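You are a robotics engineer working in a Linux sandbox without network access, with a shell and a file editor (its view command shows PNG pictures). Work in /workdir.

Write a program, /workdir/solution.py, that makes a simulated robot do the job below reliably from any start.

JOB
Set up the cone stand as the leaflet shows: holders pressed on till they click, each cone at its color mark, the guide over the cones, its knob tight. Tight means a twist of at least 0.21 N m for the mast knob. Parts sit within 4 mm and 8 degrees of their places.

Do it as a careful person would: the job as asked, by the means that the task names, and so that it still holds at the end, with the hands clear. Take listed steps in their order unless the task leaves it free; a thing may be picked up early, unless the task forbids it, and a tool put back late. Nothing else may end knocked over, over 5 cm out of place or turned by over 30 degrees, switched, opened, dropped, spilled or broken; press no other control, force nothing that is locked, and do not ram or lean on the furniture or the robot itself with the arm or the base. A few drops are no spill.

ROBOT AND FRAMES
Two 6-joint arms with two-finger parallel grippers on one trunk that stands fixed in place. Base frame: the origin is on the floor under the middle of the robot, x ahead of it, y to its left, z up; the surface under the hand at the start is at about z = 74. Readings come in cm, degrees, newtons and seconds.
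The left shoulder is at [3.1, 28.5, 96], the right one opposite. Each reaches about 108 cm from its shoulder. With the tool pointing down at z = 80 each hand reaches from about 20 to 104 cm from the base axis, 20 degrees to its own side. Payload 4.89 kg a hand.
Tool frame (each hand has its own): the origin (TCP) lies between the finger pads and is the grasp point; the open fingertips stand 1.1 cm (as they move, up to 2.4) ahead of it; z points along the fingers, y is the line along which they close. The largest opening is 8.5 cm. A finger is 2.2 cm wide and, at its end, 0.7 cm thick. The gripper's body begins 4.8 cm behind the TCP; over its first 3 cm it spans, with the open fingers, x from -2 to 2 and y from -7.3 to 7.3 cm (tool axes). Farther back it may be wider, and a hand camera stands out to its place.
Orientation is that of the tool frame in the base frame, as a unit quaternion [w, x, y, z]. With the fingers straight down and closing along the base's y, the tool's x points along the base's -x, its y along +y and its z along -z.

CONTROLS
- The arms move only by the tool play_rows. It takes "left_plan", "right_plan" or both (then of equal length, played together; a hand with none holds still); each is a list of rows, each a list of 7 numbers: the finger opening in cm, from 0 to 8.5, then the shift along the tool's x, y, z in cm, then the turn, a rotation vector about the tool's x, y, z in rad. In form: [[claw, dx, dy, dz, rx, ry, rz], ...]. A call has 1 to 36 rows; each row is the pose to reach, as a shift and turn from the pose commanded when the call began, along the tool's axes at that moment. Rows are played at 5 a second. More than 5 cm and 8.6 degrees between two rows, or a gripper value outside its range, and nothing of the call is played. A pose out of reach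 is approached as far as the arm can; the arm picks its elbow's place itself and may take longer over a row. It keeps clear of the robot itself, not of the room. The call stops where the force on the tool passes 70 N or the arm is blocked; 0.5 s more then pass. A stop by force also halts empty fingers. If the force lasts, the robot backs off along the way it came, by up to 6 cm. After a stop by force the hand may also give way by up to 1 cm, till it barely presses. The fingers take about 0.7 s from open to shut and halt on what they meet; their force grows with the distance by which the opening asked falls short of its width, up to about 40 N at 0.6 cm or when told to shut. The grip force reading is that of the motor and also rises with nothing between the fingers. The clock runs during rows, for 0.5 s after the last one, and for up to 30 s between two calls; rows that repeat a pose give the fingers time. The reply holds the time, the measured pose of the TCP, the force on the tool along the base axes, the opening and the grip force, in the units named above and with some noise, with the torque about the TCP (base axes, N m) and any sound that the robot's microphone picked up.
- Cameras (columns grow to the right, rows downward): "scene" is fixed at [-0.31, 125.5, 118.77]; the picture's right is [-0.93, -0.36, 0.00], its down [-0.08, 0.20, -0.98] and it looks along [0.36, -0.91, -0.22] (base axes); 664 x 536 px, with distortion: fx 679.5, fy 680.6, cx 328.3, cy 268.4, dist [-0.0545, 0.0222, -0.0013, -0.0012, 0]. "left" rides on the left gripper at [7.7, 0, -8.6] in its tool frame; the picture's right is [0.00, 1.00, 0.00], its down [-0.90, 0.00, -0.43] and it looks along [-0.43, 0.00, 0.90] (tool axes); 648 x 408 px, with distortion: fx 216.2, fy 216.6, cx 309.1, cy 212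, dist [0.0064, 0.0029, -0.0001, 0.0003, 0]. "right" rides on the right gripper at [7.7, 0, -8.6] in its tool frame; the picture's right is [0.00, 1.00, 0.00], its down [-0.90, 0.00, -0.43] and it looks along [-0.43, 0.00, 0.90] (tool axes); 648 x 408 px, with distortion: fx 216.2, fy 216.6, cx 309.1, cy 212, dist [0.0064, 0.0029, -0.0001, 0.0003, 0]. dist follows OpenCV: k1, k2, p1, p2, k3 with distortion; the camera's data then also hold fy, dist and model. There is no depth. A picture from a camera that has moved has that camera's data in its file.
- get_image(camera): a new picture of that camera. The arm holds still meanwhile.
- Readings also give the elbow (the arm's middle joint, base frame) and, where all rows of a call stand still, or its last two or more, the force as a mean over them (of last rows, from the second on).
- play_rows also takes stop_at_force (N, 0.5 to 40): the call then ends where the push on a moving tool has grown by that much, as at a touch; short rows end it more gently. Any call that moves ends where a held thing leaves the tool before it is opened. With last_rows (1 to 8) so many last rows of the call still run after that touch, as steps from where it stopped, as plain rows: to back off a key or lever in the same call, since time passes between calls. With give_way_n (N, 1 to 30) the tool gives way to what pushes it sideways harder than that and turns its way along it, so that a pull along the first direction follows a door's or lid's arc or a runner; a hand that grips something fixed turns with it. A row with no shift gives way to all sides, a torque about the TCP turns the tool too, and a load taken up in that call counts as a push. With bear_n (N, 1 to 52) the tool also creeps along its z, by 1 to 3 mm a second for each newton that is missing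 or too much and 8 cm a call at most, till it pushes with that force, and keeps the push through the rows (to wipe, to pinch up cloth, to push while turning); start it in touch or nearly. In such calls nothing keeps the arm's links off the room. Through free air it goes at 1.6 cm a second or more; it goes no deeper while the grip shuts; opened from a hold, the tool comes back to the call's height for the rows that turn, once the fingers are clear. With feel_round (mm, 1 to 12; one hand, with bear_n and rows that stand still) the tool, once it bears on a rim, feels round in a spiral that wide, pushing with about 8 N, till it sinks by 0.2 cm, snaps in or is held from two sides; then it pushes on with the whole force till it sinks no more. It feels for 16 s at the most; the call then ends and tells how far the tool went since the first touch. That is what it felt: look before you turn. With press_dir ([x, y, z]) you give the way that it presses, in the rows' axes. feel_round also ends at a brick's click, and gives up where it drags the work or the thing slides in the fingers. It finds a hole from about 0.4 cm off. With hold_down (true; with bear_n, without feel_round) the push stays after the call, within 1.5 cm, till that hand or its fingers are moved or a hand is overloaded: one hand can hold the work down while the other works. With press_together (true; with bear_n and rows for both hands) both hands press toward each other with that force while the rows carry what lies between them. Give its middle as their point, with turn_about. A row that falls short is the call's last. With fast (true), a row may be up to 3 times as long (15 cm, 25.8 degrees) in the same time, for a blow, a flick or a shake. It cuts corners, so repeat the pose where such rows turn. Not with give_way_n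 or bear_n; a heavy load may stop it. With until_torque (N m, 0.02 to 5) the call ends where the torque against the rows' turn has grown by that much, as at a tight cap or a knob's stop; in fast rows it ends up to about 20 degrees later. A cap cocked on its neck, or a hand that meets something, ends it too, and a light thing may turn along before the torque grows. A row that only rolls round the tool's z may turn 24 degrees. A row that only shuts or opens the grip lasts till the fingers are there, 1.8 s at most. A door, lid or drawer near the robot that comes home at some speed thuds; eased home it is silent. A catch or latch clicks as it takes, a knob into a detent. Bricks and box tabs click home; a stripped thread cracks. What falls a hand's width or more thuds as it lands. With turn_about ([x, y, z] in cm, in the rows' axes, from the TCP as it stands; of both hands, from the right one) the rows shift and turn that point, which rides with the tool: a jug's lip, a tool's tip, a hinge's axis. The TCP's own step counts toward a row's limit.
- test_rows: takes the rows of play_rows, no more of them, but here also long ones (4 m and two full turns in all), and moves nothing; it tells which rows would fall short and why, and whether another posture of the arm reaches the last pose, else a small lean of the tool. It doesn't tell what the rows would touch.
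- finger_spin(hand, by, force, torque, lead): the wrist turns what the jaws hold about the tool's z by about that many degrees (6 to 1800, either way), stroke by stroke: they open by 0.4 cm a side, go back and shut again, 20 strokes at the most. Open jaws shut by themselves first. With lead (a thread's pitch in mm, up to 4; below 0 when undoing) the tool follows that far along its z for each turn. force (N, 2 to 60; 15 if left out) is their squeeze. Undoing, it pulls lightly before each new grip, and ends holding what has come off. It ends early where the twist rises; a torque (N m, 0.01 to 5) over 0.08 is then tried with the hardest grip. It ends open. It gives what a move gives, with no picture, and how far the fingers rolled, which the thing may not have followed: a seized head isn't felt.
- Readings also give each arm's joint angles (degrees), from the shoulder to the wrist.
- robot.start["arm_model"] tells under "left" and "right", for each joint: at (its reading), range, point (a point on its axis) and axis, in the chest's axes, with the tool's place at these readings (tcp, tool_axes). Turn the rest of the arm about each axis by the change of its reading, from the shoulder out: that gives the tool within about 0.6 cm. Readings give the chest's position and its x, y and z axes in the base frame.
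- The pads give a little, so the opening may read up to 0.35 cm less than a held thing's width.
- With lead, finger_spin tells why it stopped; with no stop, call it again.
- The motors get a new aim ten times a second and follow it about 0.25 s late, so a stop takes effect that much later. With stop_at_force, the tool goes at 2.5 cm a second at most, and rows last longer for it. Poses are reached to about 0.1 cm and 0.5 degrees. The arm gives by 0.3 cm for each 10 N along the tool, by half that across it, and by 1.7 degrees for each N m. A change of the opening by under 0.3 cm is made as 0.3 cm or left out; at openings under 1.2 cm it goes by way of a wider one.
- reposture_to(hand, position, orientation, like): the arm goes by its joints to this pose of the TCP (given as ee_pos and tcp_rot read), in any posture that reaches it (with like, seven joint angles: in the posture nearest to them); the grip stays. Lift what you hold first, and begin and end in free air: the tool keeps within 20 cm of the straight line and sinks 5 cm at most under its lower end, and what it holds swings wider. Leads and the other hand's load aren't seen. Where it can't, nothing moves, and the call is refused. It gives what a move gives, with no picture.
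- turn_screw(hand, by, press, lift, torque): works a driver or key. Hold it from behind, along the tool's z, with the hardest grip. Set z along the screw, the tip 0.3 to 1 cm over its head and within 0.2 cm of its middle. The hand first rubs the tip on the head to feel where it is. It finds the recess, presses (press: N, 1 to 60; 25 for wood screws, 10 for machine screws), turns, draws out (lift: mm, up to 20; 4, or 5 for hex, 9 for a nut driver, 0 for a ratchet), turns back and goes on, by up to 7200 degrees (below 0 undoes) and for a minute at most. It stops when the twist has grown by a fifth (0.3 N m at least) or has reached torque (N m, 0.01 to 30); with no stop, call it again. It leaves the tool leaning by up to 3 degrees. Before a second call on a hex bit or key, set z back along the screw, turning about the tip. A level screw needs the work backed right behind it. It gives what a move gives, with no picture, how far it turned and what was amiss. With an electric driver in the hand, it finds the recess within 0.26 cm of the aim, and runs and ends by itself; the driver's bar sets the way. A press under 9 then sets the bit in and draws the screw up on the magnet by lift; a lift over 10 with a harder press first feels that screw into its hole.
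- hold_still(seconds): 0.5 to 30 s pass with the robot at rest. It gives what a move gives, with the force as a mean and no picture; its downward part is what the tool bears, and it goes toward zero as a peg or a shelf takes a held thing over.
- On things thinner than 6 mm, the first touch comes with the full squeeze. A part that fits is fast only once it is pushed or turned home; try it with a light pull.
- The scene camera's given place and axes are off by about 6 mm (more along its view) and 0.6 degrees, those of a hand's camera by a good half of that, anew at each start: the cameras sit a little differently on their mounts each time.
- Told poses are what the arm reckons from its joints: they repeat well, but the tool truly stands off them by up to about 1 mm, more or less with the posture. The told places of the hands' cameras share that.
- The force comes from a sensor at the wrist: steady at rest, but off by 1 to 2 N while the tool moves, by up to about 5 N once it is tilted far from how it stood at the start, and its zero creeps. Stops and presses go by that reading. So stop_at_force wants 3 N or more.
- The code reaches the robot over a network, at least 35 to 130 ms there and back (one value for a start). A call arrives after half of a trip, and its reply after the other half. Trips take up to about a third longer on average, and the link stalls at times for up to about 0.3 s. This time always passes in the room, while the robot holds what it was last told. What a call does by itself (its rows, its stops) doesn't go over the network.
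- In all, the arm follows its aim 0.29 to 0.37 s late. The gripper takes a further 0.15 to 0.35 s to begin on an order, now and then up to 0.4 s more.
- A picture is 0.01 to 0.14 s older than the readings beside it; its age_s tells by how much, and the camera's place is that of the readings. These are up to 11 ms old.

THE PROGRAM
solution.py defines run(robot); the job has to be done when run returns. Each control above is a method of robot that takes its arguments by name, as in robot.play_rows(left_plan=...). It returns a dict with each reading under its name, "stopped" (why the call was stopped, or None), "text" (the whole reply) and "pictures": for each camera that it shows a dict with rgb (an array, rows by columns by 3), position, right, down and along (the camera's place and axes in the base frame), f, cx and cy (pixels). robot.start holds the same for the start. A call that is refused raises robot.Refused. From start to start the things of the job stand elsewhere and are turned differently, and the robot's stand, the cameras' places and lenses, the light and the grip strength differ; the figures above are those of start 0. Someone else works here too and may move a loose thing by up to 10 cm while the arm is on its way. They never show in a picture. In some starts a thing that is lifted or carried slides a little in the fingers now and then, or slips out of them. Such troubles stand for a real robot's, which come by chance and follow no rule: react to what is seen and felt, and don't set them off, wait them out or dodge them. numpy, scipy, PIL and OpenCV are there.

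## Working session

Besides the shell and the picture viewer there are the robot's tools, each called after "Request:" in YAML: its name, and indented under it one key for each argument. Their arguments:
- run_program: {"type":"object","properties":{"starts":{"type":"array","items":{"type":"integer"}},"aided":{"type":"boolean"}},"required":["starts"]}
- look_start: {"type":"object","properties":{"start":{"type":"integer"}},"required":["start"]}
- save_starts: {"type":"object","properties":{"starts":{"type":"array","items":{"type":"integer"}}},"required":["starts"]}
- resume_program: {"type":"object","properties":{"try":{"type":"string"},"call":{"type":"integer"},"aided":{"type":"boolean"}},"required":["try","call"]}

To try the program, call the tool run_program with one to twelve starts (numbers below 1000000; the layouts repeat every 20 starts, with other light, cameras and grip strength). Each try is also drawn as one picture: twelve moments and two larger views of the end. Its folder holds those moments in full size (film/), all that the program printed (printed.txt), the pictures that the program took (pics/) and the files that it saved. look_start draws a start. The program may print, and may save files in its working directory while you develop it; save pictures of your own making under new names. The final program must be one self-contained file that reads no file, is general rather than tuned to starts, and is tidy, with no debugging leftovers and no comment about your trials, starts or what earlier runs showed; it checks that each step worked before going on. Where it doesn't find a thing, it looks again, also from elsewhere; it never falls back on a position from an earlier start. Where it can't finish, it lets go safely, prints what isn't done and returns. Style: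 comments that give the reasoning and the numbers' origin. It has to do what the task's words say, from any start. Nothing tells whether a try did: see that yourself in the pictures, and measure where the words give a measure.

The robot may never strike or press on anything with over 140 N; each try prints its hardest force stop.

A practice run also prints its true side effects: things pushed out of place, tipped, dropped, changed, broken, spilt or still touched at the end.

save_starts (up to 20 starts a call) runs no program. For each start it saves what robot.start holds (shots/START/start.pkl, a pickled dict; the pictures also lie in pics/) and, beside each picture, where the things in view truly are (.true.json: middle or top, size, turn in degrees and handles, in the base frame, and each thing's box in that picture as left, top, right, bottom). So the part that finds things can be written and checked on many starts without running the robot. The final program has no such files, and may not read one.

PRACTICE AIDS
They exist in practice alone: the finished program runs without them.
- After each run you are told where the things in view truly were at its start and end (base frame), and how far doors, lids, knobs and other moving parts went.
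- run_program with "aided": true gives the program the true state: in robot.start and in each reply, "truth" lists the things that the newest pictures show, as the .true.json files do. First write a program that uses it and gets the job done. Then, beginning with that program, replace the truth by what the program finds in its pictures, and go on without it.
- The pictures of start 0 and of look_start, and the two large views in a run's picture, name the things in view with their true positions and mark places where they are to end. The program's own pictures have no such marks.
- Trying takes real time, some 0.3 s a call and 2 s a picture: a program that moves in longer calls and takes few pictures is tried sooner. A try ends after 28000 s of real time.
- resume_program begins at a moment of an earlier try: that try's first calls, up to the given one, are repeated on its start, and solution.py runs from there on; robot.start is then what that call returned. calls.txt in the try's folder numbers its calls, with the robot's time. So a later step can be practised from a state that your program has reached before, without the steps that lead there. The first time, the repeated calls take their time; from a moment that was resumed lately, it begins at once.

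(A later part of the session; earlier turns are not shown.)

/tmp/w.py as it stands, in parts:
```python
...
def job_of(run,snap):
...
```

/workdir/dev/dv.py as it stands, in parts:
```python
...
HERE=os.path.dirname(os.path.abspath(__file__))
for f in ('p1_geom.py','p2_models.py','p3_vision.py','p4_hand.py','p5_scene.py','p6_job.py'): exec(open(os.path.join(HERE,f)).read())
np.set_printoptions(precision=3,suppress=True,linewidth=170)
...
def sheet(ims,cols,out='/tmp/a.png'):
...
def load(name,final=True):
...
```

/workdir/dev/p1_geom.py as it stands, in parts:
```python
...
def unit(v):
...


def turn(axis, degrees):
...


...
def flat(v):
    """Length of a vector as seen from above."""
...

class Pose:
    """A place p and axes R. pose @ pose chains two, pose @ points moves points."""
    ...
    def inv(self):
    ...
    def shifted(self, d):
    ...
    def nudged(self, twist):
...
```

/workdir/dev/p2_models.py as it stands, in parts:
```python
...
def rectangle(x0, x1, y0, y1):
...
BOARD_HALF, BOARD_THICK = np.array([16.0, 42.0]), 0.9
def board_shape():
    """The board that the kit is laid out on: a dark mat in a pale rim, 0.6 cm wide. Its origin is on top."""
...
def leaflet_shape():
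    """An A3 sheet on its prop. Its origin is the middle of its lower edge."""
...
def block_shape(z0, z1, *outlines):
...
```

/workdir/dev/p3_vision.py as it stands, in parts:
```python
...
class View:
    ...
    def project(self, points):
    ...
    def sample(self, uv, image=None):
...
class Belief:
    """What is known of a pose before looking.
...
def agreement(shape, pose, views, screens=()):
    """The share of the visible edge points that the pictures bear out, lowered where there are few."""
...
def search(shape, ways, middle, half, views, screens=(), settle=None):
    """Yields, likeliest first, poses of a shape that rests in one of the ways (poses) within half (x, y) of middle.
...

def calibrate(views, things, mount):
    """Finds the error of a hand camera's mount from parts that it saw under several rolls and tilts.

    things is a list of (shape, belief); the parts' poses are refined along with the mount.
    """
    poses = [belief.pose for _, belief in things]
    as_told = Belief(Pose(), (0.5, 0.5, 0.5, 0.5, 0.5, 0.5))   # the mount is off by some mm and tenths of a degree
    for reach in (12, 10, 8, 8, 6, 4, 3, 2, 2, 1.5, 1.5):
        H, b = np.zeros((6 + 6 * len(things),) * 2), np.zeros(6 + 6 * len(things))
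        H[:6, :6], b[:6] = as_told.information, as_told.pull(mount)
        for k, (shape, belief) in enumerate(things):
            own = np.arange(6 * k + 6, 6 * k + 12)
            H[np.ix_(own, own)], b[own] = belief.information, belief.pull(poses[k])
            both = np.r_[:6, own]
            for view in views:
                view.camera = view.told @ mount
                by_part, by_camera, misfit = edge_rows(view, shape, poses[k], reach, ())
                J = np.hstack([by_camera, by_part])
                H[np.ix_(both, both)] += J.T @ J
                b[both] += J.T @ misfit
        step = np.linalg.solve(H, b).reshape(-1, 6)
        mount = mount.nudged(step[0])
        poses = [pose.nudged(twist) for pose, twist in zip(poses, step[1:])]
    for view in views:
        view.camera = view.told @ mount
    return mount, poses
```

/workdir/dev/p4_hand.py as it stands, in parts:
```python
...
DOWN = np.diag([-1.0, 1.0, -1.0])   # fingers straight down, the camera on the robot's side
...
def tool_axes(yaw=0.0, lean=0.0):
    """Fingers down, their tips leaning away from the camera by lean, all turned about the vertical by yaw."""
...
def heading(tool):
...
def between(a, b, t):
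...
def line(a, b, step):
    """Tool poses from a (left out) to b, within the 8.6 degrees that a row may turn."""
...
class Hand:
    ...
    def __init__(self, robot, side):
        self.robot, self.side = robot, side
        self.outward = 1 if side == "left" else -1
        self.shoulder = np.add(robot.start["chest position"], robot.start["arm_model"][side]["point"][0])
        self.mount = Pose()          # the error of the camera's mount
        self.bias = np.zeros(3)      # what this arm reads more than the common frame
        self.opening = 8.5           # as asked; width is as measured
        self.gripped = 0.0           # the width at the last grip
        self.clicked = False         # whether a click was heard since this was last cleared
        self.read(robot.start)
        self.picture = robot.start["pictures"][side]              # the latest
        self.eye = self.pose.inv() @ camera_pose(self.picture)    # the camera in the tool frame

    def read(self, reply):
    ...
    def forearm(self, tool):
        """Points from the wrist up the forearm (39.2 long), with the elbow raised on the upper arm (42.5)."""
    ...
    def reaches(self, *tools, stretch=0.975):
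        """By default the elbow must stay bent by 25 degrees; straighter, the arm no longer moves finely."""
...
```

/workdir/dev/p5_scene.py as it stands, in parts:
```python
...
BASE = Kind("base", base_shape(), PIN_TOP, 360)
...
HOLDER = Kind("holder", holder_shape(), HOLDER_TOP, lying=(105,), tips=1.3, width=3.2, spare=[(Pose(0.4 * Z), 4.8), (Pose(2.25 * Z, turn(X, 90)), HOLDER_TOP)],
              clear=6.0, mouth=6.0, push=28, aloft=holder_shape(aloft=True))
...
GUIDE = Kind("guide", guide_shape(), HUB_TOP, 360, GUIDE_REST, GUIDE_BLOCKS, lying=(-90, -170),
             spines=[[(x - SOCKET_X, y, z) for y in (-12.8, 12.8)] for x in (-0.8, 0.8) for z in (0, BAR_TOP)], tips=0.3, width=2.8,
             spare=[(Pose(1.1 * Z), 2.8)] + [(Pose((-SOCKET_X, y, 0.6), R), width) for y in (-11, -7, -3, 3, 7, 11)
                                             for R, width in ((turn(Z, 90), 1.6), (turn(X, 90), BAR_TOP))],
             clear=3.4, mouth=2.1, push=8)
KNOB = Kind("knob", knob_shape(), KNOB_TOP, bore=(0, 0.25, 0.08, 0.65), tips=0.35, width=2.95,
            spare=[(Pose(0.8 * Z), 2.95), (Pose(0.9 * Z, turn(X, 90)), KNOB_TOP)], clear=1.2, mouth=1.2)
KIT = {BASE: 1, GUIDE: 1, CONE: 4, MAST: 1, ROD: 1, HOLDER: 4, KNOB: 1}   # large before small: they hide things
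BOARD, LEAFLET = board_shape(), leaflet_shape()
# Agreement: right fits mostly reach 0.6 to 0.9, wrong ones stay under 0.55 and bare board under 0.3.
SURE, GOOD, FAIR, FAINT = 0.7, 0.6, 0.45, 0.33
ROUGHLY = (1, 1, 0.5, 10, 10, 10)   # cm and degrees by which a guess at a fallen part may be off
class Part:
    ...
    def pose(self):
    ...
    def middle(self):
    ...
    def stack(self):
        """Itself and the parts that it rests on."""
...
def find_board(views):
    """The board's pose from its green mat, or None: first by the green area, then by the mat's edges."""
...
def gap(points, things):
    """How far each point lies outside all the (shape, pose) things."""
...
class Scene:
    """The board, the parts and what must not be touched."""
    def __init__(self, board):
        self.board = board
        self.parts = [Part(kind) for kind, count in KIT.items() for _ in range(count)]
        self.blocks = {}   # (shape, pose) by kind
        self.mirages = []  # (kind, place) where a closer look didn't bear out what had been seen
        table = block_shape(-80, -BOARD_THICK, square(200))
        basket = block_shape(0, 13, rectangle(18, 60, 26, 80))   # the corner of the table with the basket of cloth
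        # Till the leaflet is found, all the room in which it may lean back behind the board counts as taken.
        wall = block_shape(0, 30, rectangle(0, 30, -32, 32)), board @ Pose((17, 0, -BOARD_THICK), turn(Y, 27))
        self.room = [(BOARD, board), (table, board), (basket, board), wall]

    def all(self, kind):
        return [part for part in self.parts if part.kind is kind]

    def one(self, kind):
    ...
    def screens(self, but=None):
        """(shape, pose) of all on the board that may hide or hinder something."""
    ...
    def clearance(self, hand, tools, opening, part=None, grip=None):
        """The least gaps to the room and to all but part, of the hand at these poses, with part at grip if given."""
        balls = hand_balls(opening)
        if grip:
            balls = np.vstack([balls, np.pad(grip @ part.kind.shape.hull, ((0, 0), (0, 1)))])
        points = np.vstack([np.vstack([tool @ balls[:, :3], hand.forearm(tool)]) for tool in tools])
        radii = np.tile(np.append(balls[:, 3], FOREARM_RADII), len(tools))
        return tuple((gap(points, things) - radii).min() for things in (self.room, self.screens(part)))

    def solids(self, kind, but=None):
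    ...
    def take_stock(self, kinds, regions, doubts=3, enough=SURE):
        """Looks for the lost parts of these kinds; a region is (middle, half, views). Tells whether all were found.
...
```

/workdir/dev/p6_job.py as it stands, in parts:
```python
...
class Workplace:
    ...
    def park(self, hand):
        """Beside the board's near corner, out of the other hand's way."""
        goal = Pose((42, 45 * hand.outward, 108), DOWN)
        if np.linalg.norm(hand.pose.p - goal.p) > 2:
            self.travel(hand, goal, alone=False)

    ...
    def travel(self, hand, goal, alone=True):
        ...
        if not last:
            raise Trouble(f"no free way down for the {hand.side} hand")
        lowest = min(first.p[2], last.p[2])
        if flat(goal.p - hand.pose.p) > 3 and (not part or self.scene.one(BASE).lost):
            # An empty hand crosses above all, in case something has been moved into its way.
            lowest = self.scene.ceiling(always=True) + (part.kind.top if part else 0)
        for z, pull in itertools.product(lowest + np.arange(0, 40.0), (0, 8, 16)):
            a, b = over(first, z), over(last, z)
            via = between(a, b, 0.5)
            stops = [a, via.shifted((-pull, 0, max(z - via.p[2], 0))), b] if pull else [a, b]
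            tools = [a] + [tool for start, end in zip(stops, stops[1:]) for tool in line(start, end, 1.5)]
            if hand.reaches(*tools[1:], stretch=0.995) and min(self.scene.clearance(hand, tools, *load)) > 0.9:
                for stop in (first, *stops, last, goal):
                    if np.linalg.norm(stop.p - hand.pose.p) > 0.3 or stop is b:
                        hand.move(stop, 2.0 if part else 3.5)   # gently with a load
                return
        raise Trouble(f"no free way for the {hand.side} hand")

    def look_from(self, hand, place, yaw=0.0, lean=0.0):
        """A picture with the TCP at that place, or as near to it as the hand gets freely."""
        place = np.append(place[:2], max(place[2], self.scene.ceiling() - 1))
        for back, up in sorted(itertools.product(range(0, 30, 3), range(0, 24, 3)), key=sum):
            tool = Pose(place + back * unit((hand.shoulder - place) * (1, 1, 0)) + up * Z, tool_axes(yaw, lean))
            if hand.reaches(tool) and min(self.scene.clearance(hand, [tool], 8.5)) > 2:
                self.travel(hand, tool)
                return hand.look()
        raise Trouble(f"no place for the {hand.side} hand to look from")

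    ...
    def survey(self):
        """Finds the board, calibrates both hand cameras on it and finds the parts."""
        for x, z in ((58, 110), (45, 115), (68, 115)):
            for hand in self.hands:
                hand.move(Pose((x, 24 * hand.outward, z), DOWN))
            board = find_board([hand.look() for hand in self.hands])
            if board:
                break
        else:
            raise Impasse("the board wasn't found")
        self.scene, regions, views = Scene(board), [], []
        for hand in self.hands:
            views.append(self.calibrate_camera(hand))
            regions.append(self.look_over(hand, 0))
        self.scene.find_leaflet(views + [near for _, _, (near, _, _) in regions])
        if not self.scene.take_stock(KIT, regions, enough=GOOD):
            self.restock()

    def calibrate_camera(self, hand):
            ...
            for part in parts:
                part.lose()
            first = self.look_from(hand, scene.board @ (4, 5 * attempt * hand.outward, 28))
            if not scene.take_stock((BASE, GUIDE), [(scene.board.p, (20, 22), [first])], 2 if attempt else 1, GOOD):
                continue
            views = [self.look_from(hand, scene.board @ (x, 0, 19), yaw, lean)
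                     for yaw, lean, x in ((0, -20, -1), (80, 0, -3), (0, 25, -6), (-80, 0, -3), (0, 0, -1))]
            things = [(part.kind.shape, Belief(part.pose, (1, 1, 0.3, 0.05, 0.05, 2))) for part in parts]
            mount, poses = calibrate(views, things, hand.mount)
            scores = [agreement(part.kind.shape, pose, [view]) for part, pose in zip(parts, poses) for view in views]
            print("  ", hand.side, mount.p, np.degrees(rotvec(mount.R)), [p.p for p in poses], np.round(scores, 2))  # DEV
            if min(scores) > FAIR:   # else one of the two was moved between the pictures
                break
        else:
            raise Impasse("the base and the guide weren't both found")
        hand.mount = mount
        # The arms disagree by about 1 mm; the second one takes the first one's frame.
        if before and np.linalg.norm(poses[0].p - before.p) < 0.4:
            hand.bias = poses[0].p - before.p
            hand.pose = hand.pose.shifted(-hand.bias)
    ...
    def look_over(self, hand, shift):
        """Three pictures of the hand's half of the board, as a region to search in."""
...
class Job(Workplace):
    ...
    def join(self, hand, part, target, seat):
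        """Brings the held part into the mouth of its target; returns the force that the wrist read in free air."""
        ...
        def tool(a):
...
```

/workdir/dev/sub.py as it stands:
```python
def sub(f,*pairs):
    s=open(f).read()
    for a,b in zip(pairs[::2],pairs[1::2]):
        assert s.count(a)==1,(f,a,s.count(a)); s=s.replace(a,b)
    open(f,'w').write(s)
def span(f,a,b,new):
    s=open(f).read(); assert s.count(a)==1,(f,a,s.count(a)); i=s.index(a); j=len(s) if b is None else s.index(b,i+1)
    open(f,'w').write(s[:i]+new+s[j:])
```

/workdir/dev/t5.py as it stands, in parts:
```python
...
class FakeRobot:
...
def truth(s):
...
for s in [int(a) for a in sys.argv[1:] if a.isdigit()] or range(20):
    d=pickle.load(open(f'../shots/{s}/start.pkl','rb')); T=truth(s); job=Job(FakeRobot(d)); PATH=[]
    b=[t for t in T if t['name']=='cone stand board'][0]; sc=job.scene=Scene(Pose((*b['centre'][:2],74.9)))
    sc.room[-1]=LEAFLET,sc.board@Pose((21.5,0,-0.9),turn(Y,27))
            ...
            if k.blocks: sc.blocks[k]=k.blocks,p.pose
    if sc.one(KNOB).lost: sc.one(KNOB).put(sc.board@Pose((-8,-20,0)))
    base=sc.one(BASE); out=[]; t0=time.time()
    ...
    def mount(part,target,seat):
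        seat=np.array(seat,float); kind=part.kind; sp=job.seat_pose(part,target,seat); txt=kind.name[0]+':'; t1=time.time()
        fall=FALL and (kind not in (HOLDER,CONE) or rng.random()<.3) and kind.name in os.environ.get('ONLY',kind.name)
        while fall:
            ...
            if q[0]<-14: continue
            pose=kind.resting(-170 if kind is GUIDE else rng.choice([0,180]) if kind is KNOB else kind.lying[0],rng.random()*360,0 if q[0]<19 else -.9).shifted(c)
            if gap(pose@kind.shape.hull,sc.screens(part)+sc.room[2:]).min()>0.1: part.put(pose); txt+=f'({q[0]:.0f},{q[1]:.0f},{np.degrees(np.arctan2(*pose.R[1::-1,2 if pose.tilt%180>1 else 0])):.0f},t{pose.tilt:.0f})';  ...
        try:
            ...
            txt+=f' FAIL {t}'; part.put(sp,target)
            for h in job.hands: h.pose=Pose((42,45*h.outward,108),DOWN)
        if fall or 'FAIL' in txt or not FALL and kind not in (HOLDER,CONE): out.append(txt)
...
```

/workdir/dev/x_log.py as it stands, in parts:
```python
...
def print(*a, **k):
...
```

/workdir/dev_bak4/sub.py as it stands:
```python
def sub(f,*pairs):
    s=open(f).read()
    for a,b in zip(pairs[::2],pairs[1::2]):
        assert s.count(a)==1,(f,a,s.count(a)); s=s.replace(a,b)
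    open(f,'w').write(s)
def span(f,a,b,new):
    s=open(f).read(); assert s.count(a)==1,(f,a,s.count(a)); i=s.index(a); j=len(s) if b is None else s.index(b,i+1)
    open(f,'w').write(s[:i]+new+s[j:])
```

View /tmp/a.png

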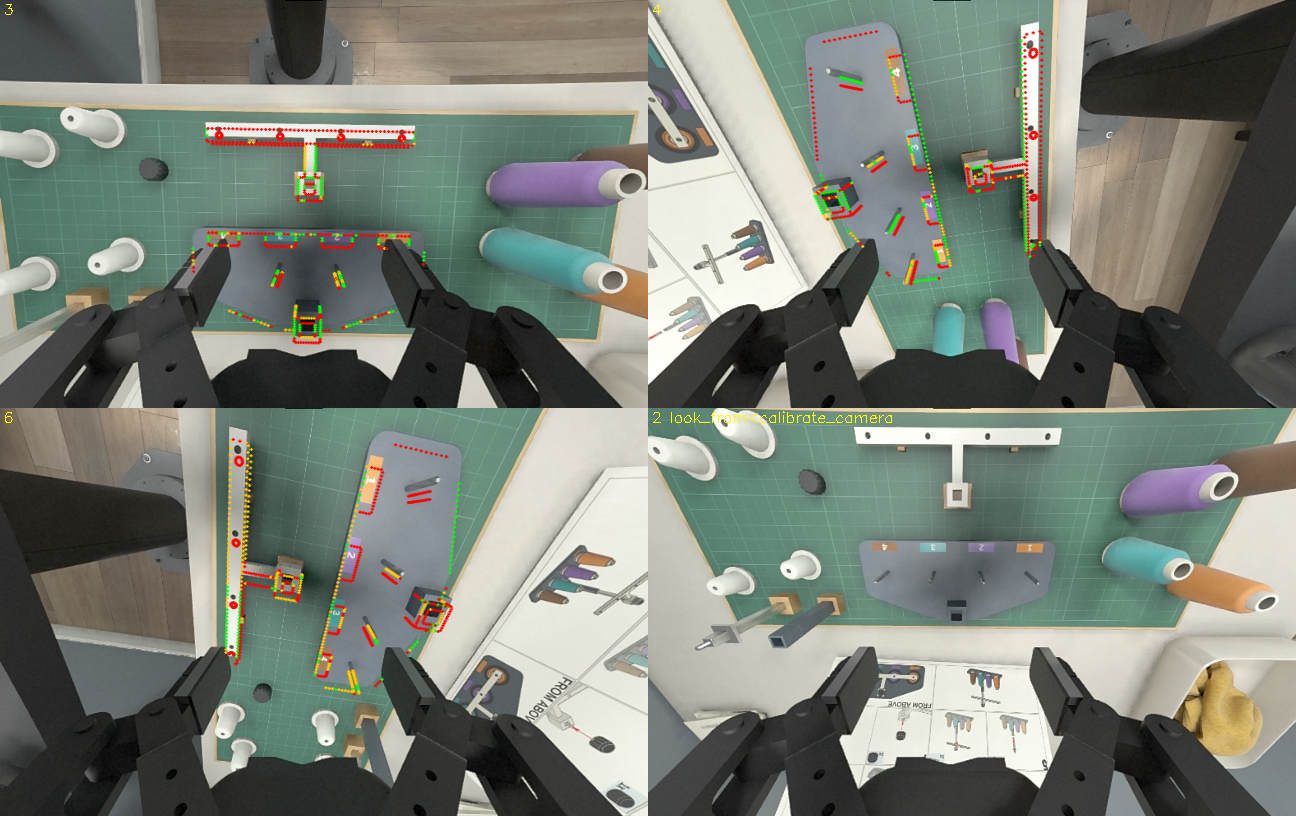

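View /workdir/runs/036_start31/film.png

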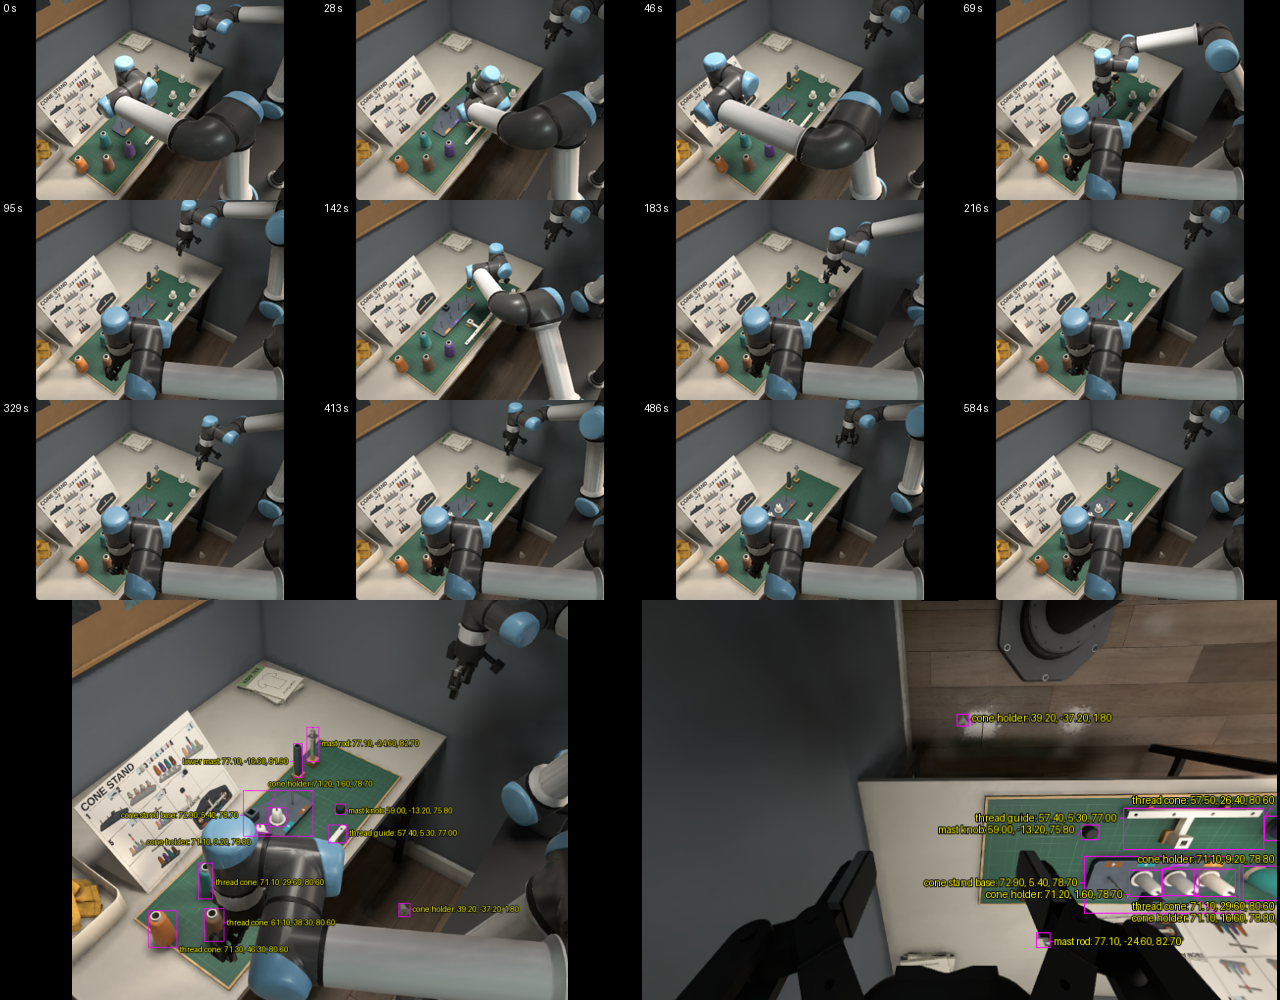

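```bash
cd /workdir/dev; cat > /tmp/v2.py <<'E'
exec(open('/tmp/w.py').read())
import glob
ims=[]
runs={}
for r in sorted(glob.glob('../runs/03[2-6]_start*')):
    n=int(r.split('start')[1])%20
    if glob.glob(r+'/snap_*.pkl'): runs[n]=os.path.basename(r)
for n,r in sorted(runs.items()):
    snap=sorted(glob.glob(f'../runs/{r}/snap_*.pkl'),key=lambda f:int(f.split('_')[-1][:-4]))[0]
    b=Pose(*pickle.load(open(snap,'rb'))['board'])
    d=pickle.load(open(f'../shots/{n}/start.pkl','rb'))
    if n not in (1,5,6,7,11,12,14,19): print(n,b.p,round(b.yaw,1),np.round(d['pictures']['scene']['position'],1)); continue
    V=load(r); v=[v for v in V[:26] if v.side=='right' and 'look_over' in v.tag or v.side=='right' and 'listcomp' in v.tag]
    v=[u for u in V[:24] if u.side=='right']; v=min(v,key=lambda u:u.tool.p[1])
    xs,ys=np.arange(-35,65,0.33),np.arange(-100,-20,0.33)
    g=np.stack(np.meshgrid(xs,ys,[-0.9],indexing='ij'),-1)[:,:,0][::-1,::-1]
    im=v.sample(v.project(b@g))[:,:,::-1]; im=(255*(np.clip(im,0,255)/255)**0.6).astype(np.uint8).copy()
    for y in range(-100,-20,10): cv2.line(im,(int((-20-y)/0.33),0),(int((-20-y)/0.33),12),(0,0,255)); cv2.putText(im,str(y),(int((-20-y)/0.33)-12,24),0,0.3,(0,0,255))
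    for x in range(-30,65,10): cv2.line(im,(0,int((65-x)/0.33)),(10,int((65-x)/0.33)),(0,0,255)); cv2.putText(im,str(x),(10,int((65-x)/0.33)+3),0,0.3,(0,0,255))
    cv2.putText(im,f'{n} {b.p[0]:.0f} {b.p[1]:.0f}',(60,50),0,0.5,(255,0,0)); ims.append(im)
    print(n,b.p,round(b.yaw,1),np.round(d['pictures']['scene']['position'],1))
sheet(ims,4)
E
python3 /tmp/v2.py
```

```text
1 [56.705  1.92  74.855] -0.2 [ -1.4 135.  177.4]
2 [66.495 12.569 74.895] 1.6 [ 42.   84.6 154.6]
3 [60.656 -2.454 74.818] 0.4 [ 28.2 -15.6 183.4]
4 [51.071 10.257 74.954] 0.1 [  0.1  71.  152.8]
5 [55.839 12.625 74.876] -0.6 [ 30.1 -38.6 165.6]
6 [71.411 -3.566 74.886] -0.2 [ 31.9 -10.1 183.9]
7 [72.21  11.444 74.951] 0.1 [ -5.1  87.6 227.1]
8 [56.307  3.705 74.891] 0.1 [ 16.9  81.  123.5]
9 [65.72  -1.682 74.904] -1.2 [ 22.5  66.9 143. ]
10 [70.613 -0.743 74.839] 0.1 [ 21.2 115.5 111.8]
11 [66.562  5.372 74.913] 1.5 [ 41.7  21.1 182.6]
12 [56.241 10.91  74.919] -0.2 [-43.4 116.4 189.2]
13 [66.256  9.625 74.846] 0.1 [ -0.1  63.3 142.7]
14 [56.221 -6.369 74.815] 0.2 [-10.6  87.6 154. ]
15 [71.752  5.672 74.95 ] -0.2 [ 32.3  82.  140. ]
16 [71.728  5.777 74.885] 0.4 [ 15.4  73.2 144.5]
17 [61.512 10.912 74.946] 0.5 [-23.5  92.8 159. ]
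18 [71.145 10.725 74.88 ] -0.2 [ 48.5  15.8 187.9]
19 [70.724 -0.553 74.923] -0.1 [ -9.9  81.4 155.7]
```

View /tmp/a.png

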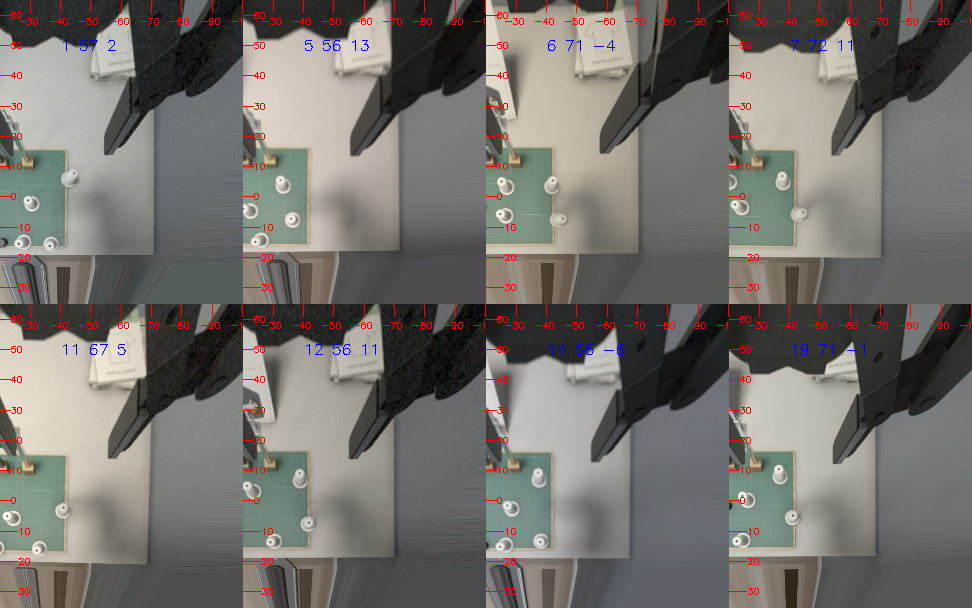

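```bash
cd /workdir/dev; cat > /tmp/v3.py <<'E'
exec(open('/tmp/w.py').read())
for run,snaps in (('036_start27',(166,173,180,191,257)),('036_start31',(261,272,305,338))):
    for s in snaps:
        job=job_of(run,s); h=job.hands[1]; b=job.scene.board
        f=np.array(h.forearm(h.pose))
        print(run,s,h.pose.p,round(heading(h.pose)),'forearm y rel board',(f[:,1]-b.p[1]).round(1),'z',f[:,2].round(0))
h.pose=Pose((42,-45,108),DOWN); print(np.array(h.forearm(h.pose)))
d=pickle.load(open('../shots/0/start.pkl','rb')); print(d['arm_model']['right'])
E
python3 /tmp/v3.py; grep -l "blocked" /workdir/runs/*/dev.txt
```

```text
036_start27 166 [ 78.59  -43.469  94.931] -3 forearm y rel board [-60.5 -66.1 -64.3 -62.7 -61.2] z [119. 119. 122. 124. 127.]
036_start27 173 [ 68.88  -42.759  94.931] -20 forearm y rel board [-59.8 -65.2 -63.3 -61.6 -60. ] z [119. 119. 123. 126. 130.]
036_start27 180 [ 71.79  -42.579  94.931] -23 forearm y rel board [-59.6 -65.1 -63.3 -61.7 -60.2] z [119. 119. 123. 126. 129.]
036_start27 191 [ 72.11  -43.889  95.031] -24 forearm y rel board [-60.7 -66.  -64.1 -62.4 -60.7] z [119. 119. 123. 126. 129.]
036_start27 257 [ 72.31  -43.709  94.971] -26 forearm y rel board [-60.7 -66.1 -64.1 -62.4 -60.7] z [119. 119. 123. 126. 129.]
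036_start31 261 [ 58.606 -51.34   95.103] -57 forearm y rel board [-60.8 -64.8 -61.5 -58.6 -55.6] z [119. 119. 124. 127. 131.]
036_start31 272 [ 58.626 -51.34   95.013] -57 forearm y rel board [-60.9 -64.9 -61.5 -58.6 -55.6] z [119. 119. 123. 127. 131.]
036_start31 305 [ 57.966 -50.42   94.933] -53 forearm y rel board [-59.9 -64.  -60.8 -58.  -55.1] z [119. 119. 123. 127. 131.]
036_start31 338 [ 58.206 -51.41   94.953] -55 forearm y rel board [-60.9 -64.8 -61.5 -58.5 -55.6] z [119. 119. 123. 127. 131.]
[[ 34.535 -48.763 132.2  ]
 [ 27.07  -52.526 132.2  ]
 [ 19.046 -48.524 132.975]
 [ 11.914 -44.966 133.663]
 [  4.782 -41.407 134.352]]
{'at': [-9.96, 3.26, 0.0, 93.95, 97.29, 90.17, -9.94], 'range': [[-170.0, 170.0], [-95.0, 112.0], [0.0, 0.0], [2.0, 164.0], [-66.0, 273.0], [-170.0, 170.0], [-175.0, 175.0]], 'point': [[6.0, -42.0, 0.0], [8.39, -28.41, 0.0], [8.39, -28.41, 0.0], [8.5, -41.73, 42.43], [46.81, -48.45, 37.52], [49.0, -35.95, 37.52], [58.86, -37.71, 27.53]], 'axis': [[0.0, 0.0, 1.0], [0.1729, 0.9849, 0.0], [0.0, 0.0, 0.0], [0.1729, 0.9849, 0.0], [-0.1729, -0.9849, 0.0], [-0.9849, 0.1729, -0.0014], [0.0009, -0.0032, -1.0]], 'slides': [False, False, False, False, False, False, False], 'tcp': [58.87, -37.75, 13.33], 'tool_axes': [[-1.0, 0.0004, -0.0009], [0.0004, 1.0, -0.0032], [0.0009, -0.0032, -1.0]]}
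/workdir/runs/036_start27/dev.txt
/workdir/runs/036_start31/dev.txt
```

```bash
cd /workdir/dev; grep -h "^   \(left\|right\) \[" ../runs/03*/dev.txt | tr -d '[]' | awk '{print $2,$3,$4,$5,$6,$7}' | python3 -c "
import sys,numpy as np
a=np.unique(np.loadtxt(sys.stdin).round(2),axis=0); print(len(a),a.std(0).round(2),np.abs(a).max(0))"
python3 - <<'E'
from sub import *
sub('p3_vision.py',
'''    things is a list of (shape, belief); the parts' poses are refined along with the mount.
    """
    poses = [belief.pose for _, belief in things]
''',
'''    things is a list of (shape, belief); the parts' poses are refined along with the mount.
    """
    # At first the parts may show further off than a fit reaches. So the last one is searched for in each
    # picture alone, where it seems shifted by the error of its own place less that of the camera's.
    (shape, belief), rows, shifts = things[-1], [0.3 * np.eye(5)], [np.zeros(5)]
    for view in views:
        ray = belief.pose.p - view.told.p
        rows.append(np.c_[np.eye(2), (np.outer(ray / ray[2], Z) - np.eye(3))[:2] @ view.told.R])
        shifts.append((next(search(shape, [Pose(R=belief.pose.R)], belief.pose.p, (3, 3), [view])).p - belief.pose.p)[:2])
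    guess = np.linalg.lstsq(np.vstack(rows), np.concatenate(shifts), rcond=None)[0]
    mount, poses = Pose(guess[2:]), [belief.pose.shifted((*guess[:2], 0)) for _, belief in things]
''',
"def calibrate(views, things, mount):", "def calibrate(views, things):")
sub('p6_job.py', "calibrate(views, things, hand.mount)", "calibrate(views, things)")
E
cat > /tmp/v4.py <<'E'
exec(open('/tmp/w.py').read())
old={}; exec('\n'.join(open('/workdir/dev_bak4/'+f).read() for f in ('p1_geom.py','p2_models.py','p3_vision.py')),old)
rng=np.random.default_rng(0)
for run in sys.argv[1:]:
    V=load(run); 
    for side in ('left','right'):
        W=[v for v in V if v.side==side and 'calibrate' in v.tag or v.side==side and 'listcomp' in v.tag and v.no<20][:6]
        if len(W)<6: continue
        told=[v.told for v in W]; true=W[0].told.inv()@W[0].camera
        for trial in range(3):
            err=Pose() if trial==0 else Pose().nudged(np.r_[rng.normal(0,.45,3),np.radians(rng.normal(0,.4,3))])
            for v,t in zip(W,told): v.told=v.camera=t if trial==0 else t@true@err
            board=find_board([V[0],V[1]]); sc=Scene(board)
            if not sc.take_stock((BASE,GUIDE),[(board.p,(20,22),[W[0]])],1,GOOD): print(run,side,'notfound',err.p); continue
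            parts=sc.one(BASE),sc.one(GUIDE); things=[(p.kind.shape,Belief(p.pose,(1,1,0.3,0.05,0.05,2))) for p in parts]; out=[]
            for f in (lambda:old['calibrate'](W[1:],things,Pose()),lambda:calibrate(W[1:],things)):
                for v in W: v.camera=v.told
                t=time.time(); m,poses=f(); s=[agreement(p.kind.shape,q,[v]) for p,q in zip(parts,poses) for v in W[1:]]
                out.append(f'{min(s):.2f} {m.p} {time.time()-t:.1f}s')
            print(run,side,'RES',*out)
E
python3 /tmp/v4.py 036_start28 036_start27 036_start30 036_start34 2>&1 | grep -v "^   "
```

```text
61 [0.19 0.24 0.43 0.21 0.15 0.23] [0.53 0.56 1.41 0.44 0.45 0.57]
036_start28 left RES 0.36 [0.093 0.533 0.005] 0.9s 0.80 [0.277 0.62  0.071] 3.1s
036_start28 left RES 0.35 [ 0.064  0.579 -0.278] 0.9s 0.80 [ 0.223  0.678 -0.218] 1.2s
036_start28 left RES 0.80 [-0.305  0.189  0.39 ] 0.9s 0.80 [-0.305  0.189  0.39 ] 1.1s
036_start27 left RES 0.78 [ 0.358  0.172 -0.268] 1.0s 0.78 [ 0.358  0.172 -0.268] 3.1s
036_start27 left RES 0.11 [ 0.065 -0.028  0.49 ] 0.6s 0.78 [1.05  0.096 0.556] 1.1s
036_start27 left RES 0.78 [-0.179 -0.461  0.064] 1.0s 0.78 [-0.179 -0.461  0.064] 1.4s
036_start27 right RES 0.71 [-0.341 -0.257 -0.699] 1.1s 0.71 [-0.341 -0.257 -0.699] 2.6s
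036_start27 right RES 0.71 [-0.404 -0.046  0.335] 1.0s 0.71 [-0.404 -0.046  0.335] 1.2s
036_start27 right RES 0.71 [0.452 0.095 0.072] 0.7s 0.71 [0.452 0.095 0.072] 1.1s
036_start30 left RES 0.71 [ 0.134  0.165 -1.405] 0.7s 0.71 [ 0.133  0.164 -1.406] 3.2s
036_start30 left RES 0.70 [ 0.297  0.061 -0.356] 1.0s 0.70 [ 0.298  0.062 -0.356] 1.3s
036_start30 left RES 0.19 [-0.375 -0.265 -0.033] 0.9s 0.71 [-0.612 -0.337 -0.127] 1.1s
036_start30 right RES 0.75 [0.346 0.295 0.135] 0.9s 0.75 [0.346 0.295 0.135] 3.3s
036_start30 right RES 0.13 [-0.226 -0.485 -0.001] 1.0s 0.75 [-0.809 -0.589 -0.166] 1.3s
036_start30 right RES 0.75 [ 0.583 -0.174 -0.197] 1.0s 0.75 [ 0.582 -0.173 -0.197] 1.2s
036_start34 left RES 0.78 [-0.067  0.187 -0.15 ] 1.0s 0.78 [-0.067  0.187 -0.15 ] 2.6s
036_start34 left RES 0.78 [ 0.194  0.527 -0.78 ] 0.8s 0.78 [ 0.194  0.527 -0.78 ] 0.8s
036_start34 left RES 0.06 [ 0.162 -0.267  0.02 ] 0.9s 0.78 [-0.715 -0.589 -0.295] 1.2s
036_start34 right RES 0.65 [ 0.071  0.103 -0.363] 1.0s 0.65 [ 0.071  0.103 -0.363] 2.9s
036_start34 right RES 0.65 [-0.451  0.277 -0.815] 1.0s 0.65 [-0.451  0.277 -0.816] 1.1s
036_start34 right RES 0.12 [-0.21  -0.679  0.072] 0.9s 0.65 [-0.019 -0.901 -0.091] 1.3s
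```

```bash
cd /workdir/dev; cat > /tmp/v5.py <<'E'
exec(open('/tmp/w.py').read())
import re
for f in sorted(glob.glob('../runs/03[1-6]*/dev.txt')+glob.glob('../runs/02[4-7]*/dev.txt')):
    L=open(f).read().split('\n'); run=f.split('/')[2]
    for i,l in enumerate(L):
        if ('left the tool' in l or 'left the fingers' in l or 'DROPPED' in l) and L[i+1].startswith('SNAP'):
            n=int(L[i+1].split('call')[1].split()[0]); st=pickle.load(open(f'../runs/{run}/snap_{n}.pkl','rb')); b=Pose(*st['board'])
            for d in st['parts']:
                if d['carrier'] and d['carrier'][0]=='hand' and d['kind'] in ('holder','cone','knob'):
                    p=Pose(*st['hands'][d['carrier'][1]]['pose'])@Pose(*d['local']); home=d.get('home') and Pose(*d['home']).p
                    nxt=next((m for m in L[i+1:] if m.startswith('   stock '+d['kind'])),None)
                    end=nxt and np.array(re.search(r'\[(.*?)\]',nxt).group(1).split(),float)
                    if home is not None: print(run[:3],run[9:],d['kind'],'own ' if 'DROP' in l else 'REAL','home',(b.inv()@home)[:2].round(0),'at',(b.inv()@p.p).round(0),'end',None if nxt is None else (b.inv()@end)[:2].round(0), nxt and 'rolled %.0f tilt %s'%(flat(end-p.p),nxt.split(']')[1].split()[1]))
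E
python3 /tmp/v5.py
```

```text
024 5 holder REAL home [ -8. -37.] at [ -0. -21.   6.] end [ -3. -26.] rolled 6 tilt 0
024 8 cone REAL home [-8. 36.] at [-12.  26.  12.] end [-11.  30.] rolled 4 tilt 0
024 9 holder REAL home [-10. -27.] at [-16. -13.   4.] end [-13. -18.] rolled 6 tilt 105
024 9 cone REAL home [ 7. 21.] at [ 7. 21. 10.] end [ 7. 21.] rolled 0 tilt 0
026 0 holder own  home [  0. -23.] at [ -2. -18.   3.] end [ -1. -20.] rolled 2 tilt 0
026 0 cone own  home [-8. 37.] at [-13.  26.  12.] end [-11.  30.] rolled 4 tilt 0
026 15 holder own  home [ -5. -27.] at [ -6. -20.   3.] end [ -6. -20.] rolled 1 tilt 0
026 15 cone REAL home [ 7. 41.] at [ 7. 41. 10.] end [ 7. 41.] rolled 0 tilt 0
026 15 cone own  home [ 2. 22.] at [-13.   9.   5.] end [-24.  -4.] rolled 17 tilt 155
026 15 knob own  home [  5. -24.] at [11.  5. 29.] end [18. -4.] rolled 11 tilt 11
026 15 knob REAL home [ 10. -23.] at [ 11. -17.  12.] end [17. -3.] rolled 15 tilt 90
026 16 holder own  home [  1. -22.] at [-6. -7.  6.] end [-5. -8.] rolled 1 tilt 0
026 16 cone own  home [-5. 42.] at [-5. 42. 14.] end [-5. 42.] rolled 0 tilt 0
026 17 holder own  home [  3. -40.] at [ -1. -31.   3.] end [  0. -32.] rolled 1 tilt 0
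026 17 cone own  home [ 8. 28.] at [ 2. 22. 12.] end [ 5. 26.] rolled 5 tilt 0
026 17 knob own  home [ -7. -18.] at [12. -3. 30.] end [12. -3.] rolled 0 tilt 0
026 18 holder own  home [ -8. -30.] at [ -9. -13.   5.] end [ -9. -15.] rolled 2 tilt 0
026 18 cone own  home [-2. 21.] at [-1.  1.  8.] end [-9.  5.] rolled 9 tilt 94
026 19 holder own  home [ -0. -27.] at [ -4. -13.   5.] end [ -3. -16.] rolled 4 tilt 0
026 19 cone own  home [-9. 19.] at [-10.  13.   5.] end [-9. 16.] rolled 3 tilt 0
026 19 knob own  home [ -2. -20.] at [-12. -12.  22.] end [-12. -11.] rolled 1 tilt 0
027 0 holder own  home [-10. -33.] at [-5. -8.  7.] end None None
027 15 holder own  home [  4. -27.] at [ -2. -20.   3.] end [  3. -20.] rolled 6 tilt 105
027 15 cone own  home [-10.  25.] at [-3.  9.  7.] end None None
027 17 holder own  home [  2. -40.] at [ -5. -31.   3.] end [ -3. -32.] rolled 3 tilt 0
027 17 holder REAL home [-15. -41.] at [ -6. -27.   5.] end [-11. -31.] rolled 6 tilt 105
027 17 cone own  home [-11.  24.] at [-6. 11.  6.] end None None
027 18 holder own  home [ -8. -30.] at [ -9. -13.   5.] end None None
027 3 holder own  home [-15. -41.] at [  1. -18.   7.] end [ -1. -20.] rolled 3 tilt 0
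027 3 cone own  home [-12.  23.] at [5. 3. 9.] end None None
032 24 cone REAL home [-9. 31.] at [-14.  20.  12.] end [-12.  24.] rolled 4 tilt 0
033 15 holder own  home [ -5. -27.] at [ -7. -16.   4.] end [ -7. -20.] rolled 4 tilt 0
033 15 cone own  home [-10.  25.] at [-1.  8.  8.] end [-4. 10.] rolled 3 tilt 0
033 15 cone REAL home [-6. 41.] at [-6. 41. 13.] end [-6. 41.] rolled 0 tilt 0
033 17 holder own  home [  1. -23.] at [-5. -7.  5.] end [ -3. -11.] rolled 4 tilt 0
033 17 cone own  home [-11.  24.] at [-3.  9.  7.] end [-6. 11.] rolled 4 tilt 0
033 3 holder own  home [ -1. -25.] at [ -3. -18.   3.] end [ -0. -25.] rolled 8 tilt 0
033 3 cone own  home [ 5. 40.] at [-0. 31.  4.] end [ 7. 30.] rolled 7 tilt 0
033 3 knob own  home [-13. -17.] at [-1. -7. 25.] end [-5. -8.] rolled 4 tilt 0
033 9 holder own  home [-13. -34.] at [ -1. -13.   7.] end [ -2. -18.] rolled 5 tilt 0
033 9 cone own  home [-14.  23.] at [-13.  13.   5.] end [-14.  19.] rolled 5 tilt 96
034 17 holder own  home [  1. -23.] at [ -4. -11.   4.] end [ -2. -15.] rolled 4 tilt 0
034 17 cone REAL home [-11.  24.] at [-11.  16.   4.] end [-11.  21.] rolled 5 tilt 0
034 17 cone REAL home [-7. 38.] at [-7. 38. 12.] end [-7. 38.] rolled 0 tilt 0
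034 17 cone own  home [-7. 38.] at [-14.  21.  13.] end [-13.  24.] rolled 3 tilt 0
034 17 knob own  home [ -7. -18.] at [-7. -9. 24.] end [-10.  -9.] rolled 2 tilt 0
034 9 holder own  home [-10. -27.] at [-10.  -8.   5.] end [-8. -8.] rolled 2 tilt 105
034 9 cone own  home [-2. 39.] at [-2. 38. 14.] end [-2. 38.] rolled 0 tilt 0
034 9 knob own  home [ -5. -20.] at [-10. -15.  16.] end [ -9. -17.] rolled 2 tilt 0
035 15 holder own  home [-12. -41.] at [ -2. -23.   6.] end [ -4. -27.] rolled 5 tilt 0
035 15 cone own  home [ 2. 22.] at [-4.  3.  7.] end [-7.  5.] rolled 4 tilt 0
035 15 knob own  home [ -2. -19.] at [ -8. -14.  19.] end [ -7. -15.] rolled 2 tilt 0
035 16 holder REAL home [  1. -22.] at [  1. -22.   3.] end [  1. -22.] rolled 0 tilt 0
035 16 holder own  home [-17. -29.] at [-14. -24.   2.] end [-17. -27.] rolled 4 tilt 16
035 16 cone own  home [-6. 24.] at [-9.  8.  7.] end [-13.  10.] rolled 5 tilt 0
035 16 knob own  home [ -9. -17.] at [-12. -15.  14.] end [-10. -17.] rolled 3 tilt 0
035 18 holder own  home [ -5. -23.] at [ -7. -13.   3.] end [ -7. -16.] rolled 3 tilt 0
035 18 cone own  home [-14.  29.] at [1. 7. 8.] end [-5. 12.] rolled 7 tilt 77
035 9 holder own  home [  3. -34.] at [ -4. -15.   5.] end [ -4. -16.] rolled 1 tilt 0
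035 9 cone own  home [-2. 39.] at [-8. 26. 14.] end [-7. 29.] rolled 3 tilt 0
035 9 knob own  home [ -5. -20.] at [ -9. -17.  16.] end [ -7. -19.] rolled 3 tilt 0
036 31 holder REAL home [-15. -20.] at [-20. -10.   4.] end [-24. -51.] rolled 42 tilt 104
036 33 cone REAL home [ 4. 36.] at [ 4. 36.  9.] end [ 4. 36.] rolled 0 tilt 0
036 35 knob REAL home [ -2. -19.] at [ -2. -19.  12.] end [ -2. -19.] rolled 0 tilt 0
```

```bash
cd /workdir/dev; python3 - <<'E'
from sub import *
span('p5_scene.py', "        table = block_shape(-80", "    def all(self, kind):",
'''        # The table ends 2 to 4 cm in front of the board, and a wall stands 70 to 74 to the right of its middle.
        table, wall = block_shape(-5, -BOARD_THICK, rectangle(-21, 70, -69, 100)), block_shape(-5, 90, rectangle(-80, 70, -80, -69))
        basket = block_shape(0, 13, rectangle(18, 60, 26, 80))   # the corner of the table with the basket of cloth
        # Till the leaflet is found, all the room in which it may lean back behind the board counts as taken.
        leaflet = block_shape(0, 30, rectangle(0, 30, -32, 32)), board @ Pose((17, 0, -BOARD_THICK), turn(Y, 27))
        self.room = [(shape, board) for shape in (BOARD, table, wall, basket)] + [leaflet]

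    def berth(self, outward):
        """Where the hand of that side waits: by the board's near corner, with its forearm clear of the wall."""
        return Pose((42, max(45 * outward, self.board.p[1] - 46), 108), DOWN)

''')
sub('p5_scene.py',
"""        return tuple((gap(points, things) - radii).min() for things in (self.room, self.screens(part)))
""",
"""        room = self.room + [(WAITING_HAND, self.berth(-hand.outward))]
        return tuple((gap(points, things) - radii).min() for things in (room, self.screens(part)))
""",
"BOARD, LEAFLET = board_shape(), leaflet_shape()\n",
"BOARD, LEAFLET = board_shape(), leaflet_shape()\nWAITING_HAND = block_shape(-32, 2, rectangle(-7, 12, -8, 8))\n")
sub('p6_job.py',
'''        """Beside the board's near corner, out of the other hand's way."""
        goal = Pose((42, 45 * hand.outward, 108), DOWN)
''','''        goal = self.scene.berth(hand.outward)
''',
'''            via = between(a, b, 0.5)
            stops = [a, via.shifted((-pull, 0, max(z - via.p[2], 0))), b] if pull else [a, b]
''',
'''            via = between(a, b, 0.5)
            via = via.shifted((-pull, 0, max(z - via.p[2], 0)))
            if pull and part and via.p[0] < self.scene.board.p[0] - 6:
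                continue   # a part that fell near the table's edge could roll off it, out of reach
            stops = [a, via, b] if pull else [a, b]
''')
sub('t5.py',"for h in job.hands: h.pose=Pose((42,45*h.outward,108),DOWN)","for h in job.hands: h.pose=sc.berth(h.outward)",
"sc.screens(part)+sc.room[2:]","sc.screens(part)+sc.room[2:]+[]")
span('p6_job.py', "        for back, up in sorted(itertools.product(range(0, 30, 3)", "            if hand.reaches(tool) and min(self.scene.clearance(hand, [tool], 8.5)) > 2:",
'''        ways = np.array([unit((hand.shoulder - place) * (1, 1, 0)), Z, -hand.outward * Y])   # back, up and inward
        for steps in sorted(itertools.product(range(0, 30, 3), range(0, 24, 3), range(0, 24, 4)), key=sum):
            tool = Pose(place + steps @ ways, tool_axes(yaw, lean))
''')
sub('t5.py',"d=pickle.load(open(f'../shots/{s}/start.pkl','rb')); T=truth(s); job=Job(FakeRobot(d)); PATH=[]","d=pickle.load(open(f'../shots/{s}/start.pkl','rb')); T=truth(s); job=Job(FakeRobot(d)); PATH=[]\n    for h in job.hands: h.pose=Pose((58,24*h.outward,110),DOWN)",
"    if sc.one(KNOB).lost:","    job.look_over(job.hands[1],0); job.look_over(job.hands[1],8); job.look_over(job.hands[1],-8)\n    for p in sc.all(HOLDER): job.look_from(job.hands[1],p.pose@(0,-7,15.5))\n    if sc.one(KNOB).lost:")
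E
(timeout 570 python3 t5.py 0 1 2 3 4 5 6 7 8 9 > /tmp/o1 2>&1 &  timeout 570 python3 t5.py 10 11 12 13 14 15 16 17 18 19 > /tmp/o2 2>&1; wait); cat /tmp/o1 /tmp/o2 | cut -c1-200
```

```text
0 [56.   6.6] m:R0/0>0/0 | r:R0/0>0/0 | g:L0/0>0/0 | k:R0/0>0/0 13s
1 [56.3  1.9] m:R0/0>0/0 | r:R0/0>0/0 | g:L0/0>0/0 | k:R0/0>0/0 13s
2 [66.4 12.9] m:L10/1>10/1 | r:L20/1>20/1 | g:L0/1>0/1 | k:L0/0>0/1 15s
3 [61.3 -2.5] m:R0/0>0/0 | r:R0/0>0/0 | g:R0/0>0/0 | k:R0/0>0/0 14s
4 [51.2 10.2] m:R0/0>0/0 | r:R0/0>0/0 | g:L0/0>0/0 | k:L0/0>0/0 13s
5 [56.2 12.8] m:R0/-1>0/-1 | r:L0/-1>0/-1 | g:L0/-1>0/-1 | k:L0/0>0/-1 12s
6 [71.5 -4. ] m:R0/0>0/0 | r:R10/0>10/0 | g:R10/0>10/0 | k:R10/0>10/30 15s
7 [72.  11.3] m:R20/0>20/0 | r:R30/0>30/0v2 | g:L10/0>10/0 | k:L10/0>10/0 18s
8 [56.8  3.7] m:R0/-1>0/-1 | r:R0/-1>0/-1 | g:L0/-1>0/-1 | k:R0/0>0/-1 11s
9 [65.9 -1.5] m:R0/-1>0/-1 | r:R10/-1>10/-1 | g:R10/-1>10/-1 | k:R10/0>10/-1 11s
10 [71.1 -0.1] m:R10/0>10/0 | r:R20/0>20/0 | g:R20/0>20/0 | k:R20/0>20/30 17s
11 [66.4  5.3] m:R0/0>0/0 | r:R10/0>10/0 | g:L0/0>0/0 | k:L10/0>10/0 14s
12 [56.5 11. ] m:R0/0>0/0 | r:R0/0>0/0 | g:L0/0>0/0 | k:L0/0>0/0 13s
13 [66.2  9.6] m:R10/0>10/0 | r:R20/0>20/0 | g:L0/0>0/0 | k:L0/0>0/0 13s
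14 [56.3 -6.5] m:R0/0>0/0 | r:R0/0>0/0 | g:R0/0>0/0 | k:R0/0>0/0 14s
15 [71.5  6. ] m:R10/0>10/0 | r:R20/0>20/0v2 | g:L10/0>10/0 | k:L10/15>10/-15 20s
16 [71.5  6. ] m:R10/0>10/3 | r:R20/0>20/3 | g:L10/0>10/3 | k:L10/0>10/-27 13s
17 [61.8 11. ] m:R0/0>0/0 | r:R10/0>10/0v2 | g:L0/0>0/0 | k:L0/0>0/0 11s
18 [71.5 11. ] m:R20/0>20/0 | r:R30/0>30/0 | g:L10/0>10/0 | k:L10/0>10/0 16s
19 [71.1 -0.4] m:R10/0>10/0 | r:R20/0>20/0 | g:R20/0>20/0 | k:R20/0>20/15 14s
```

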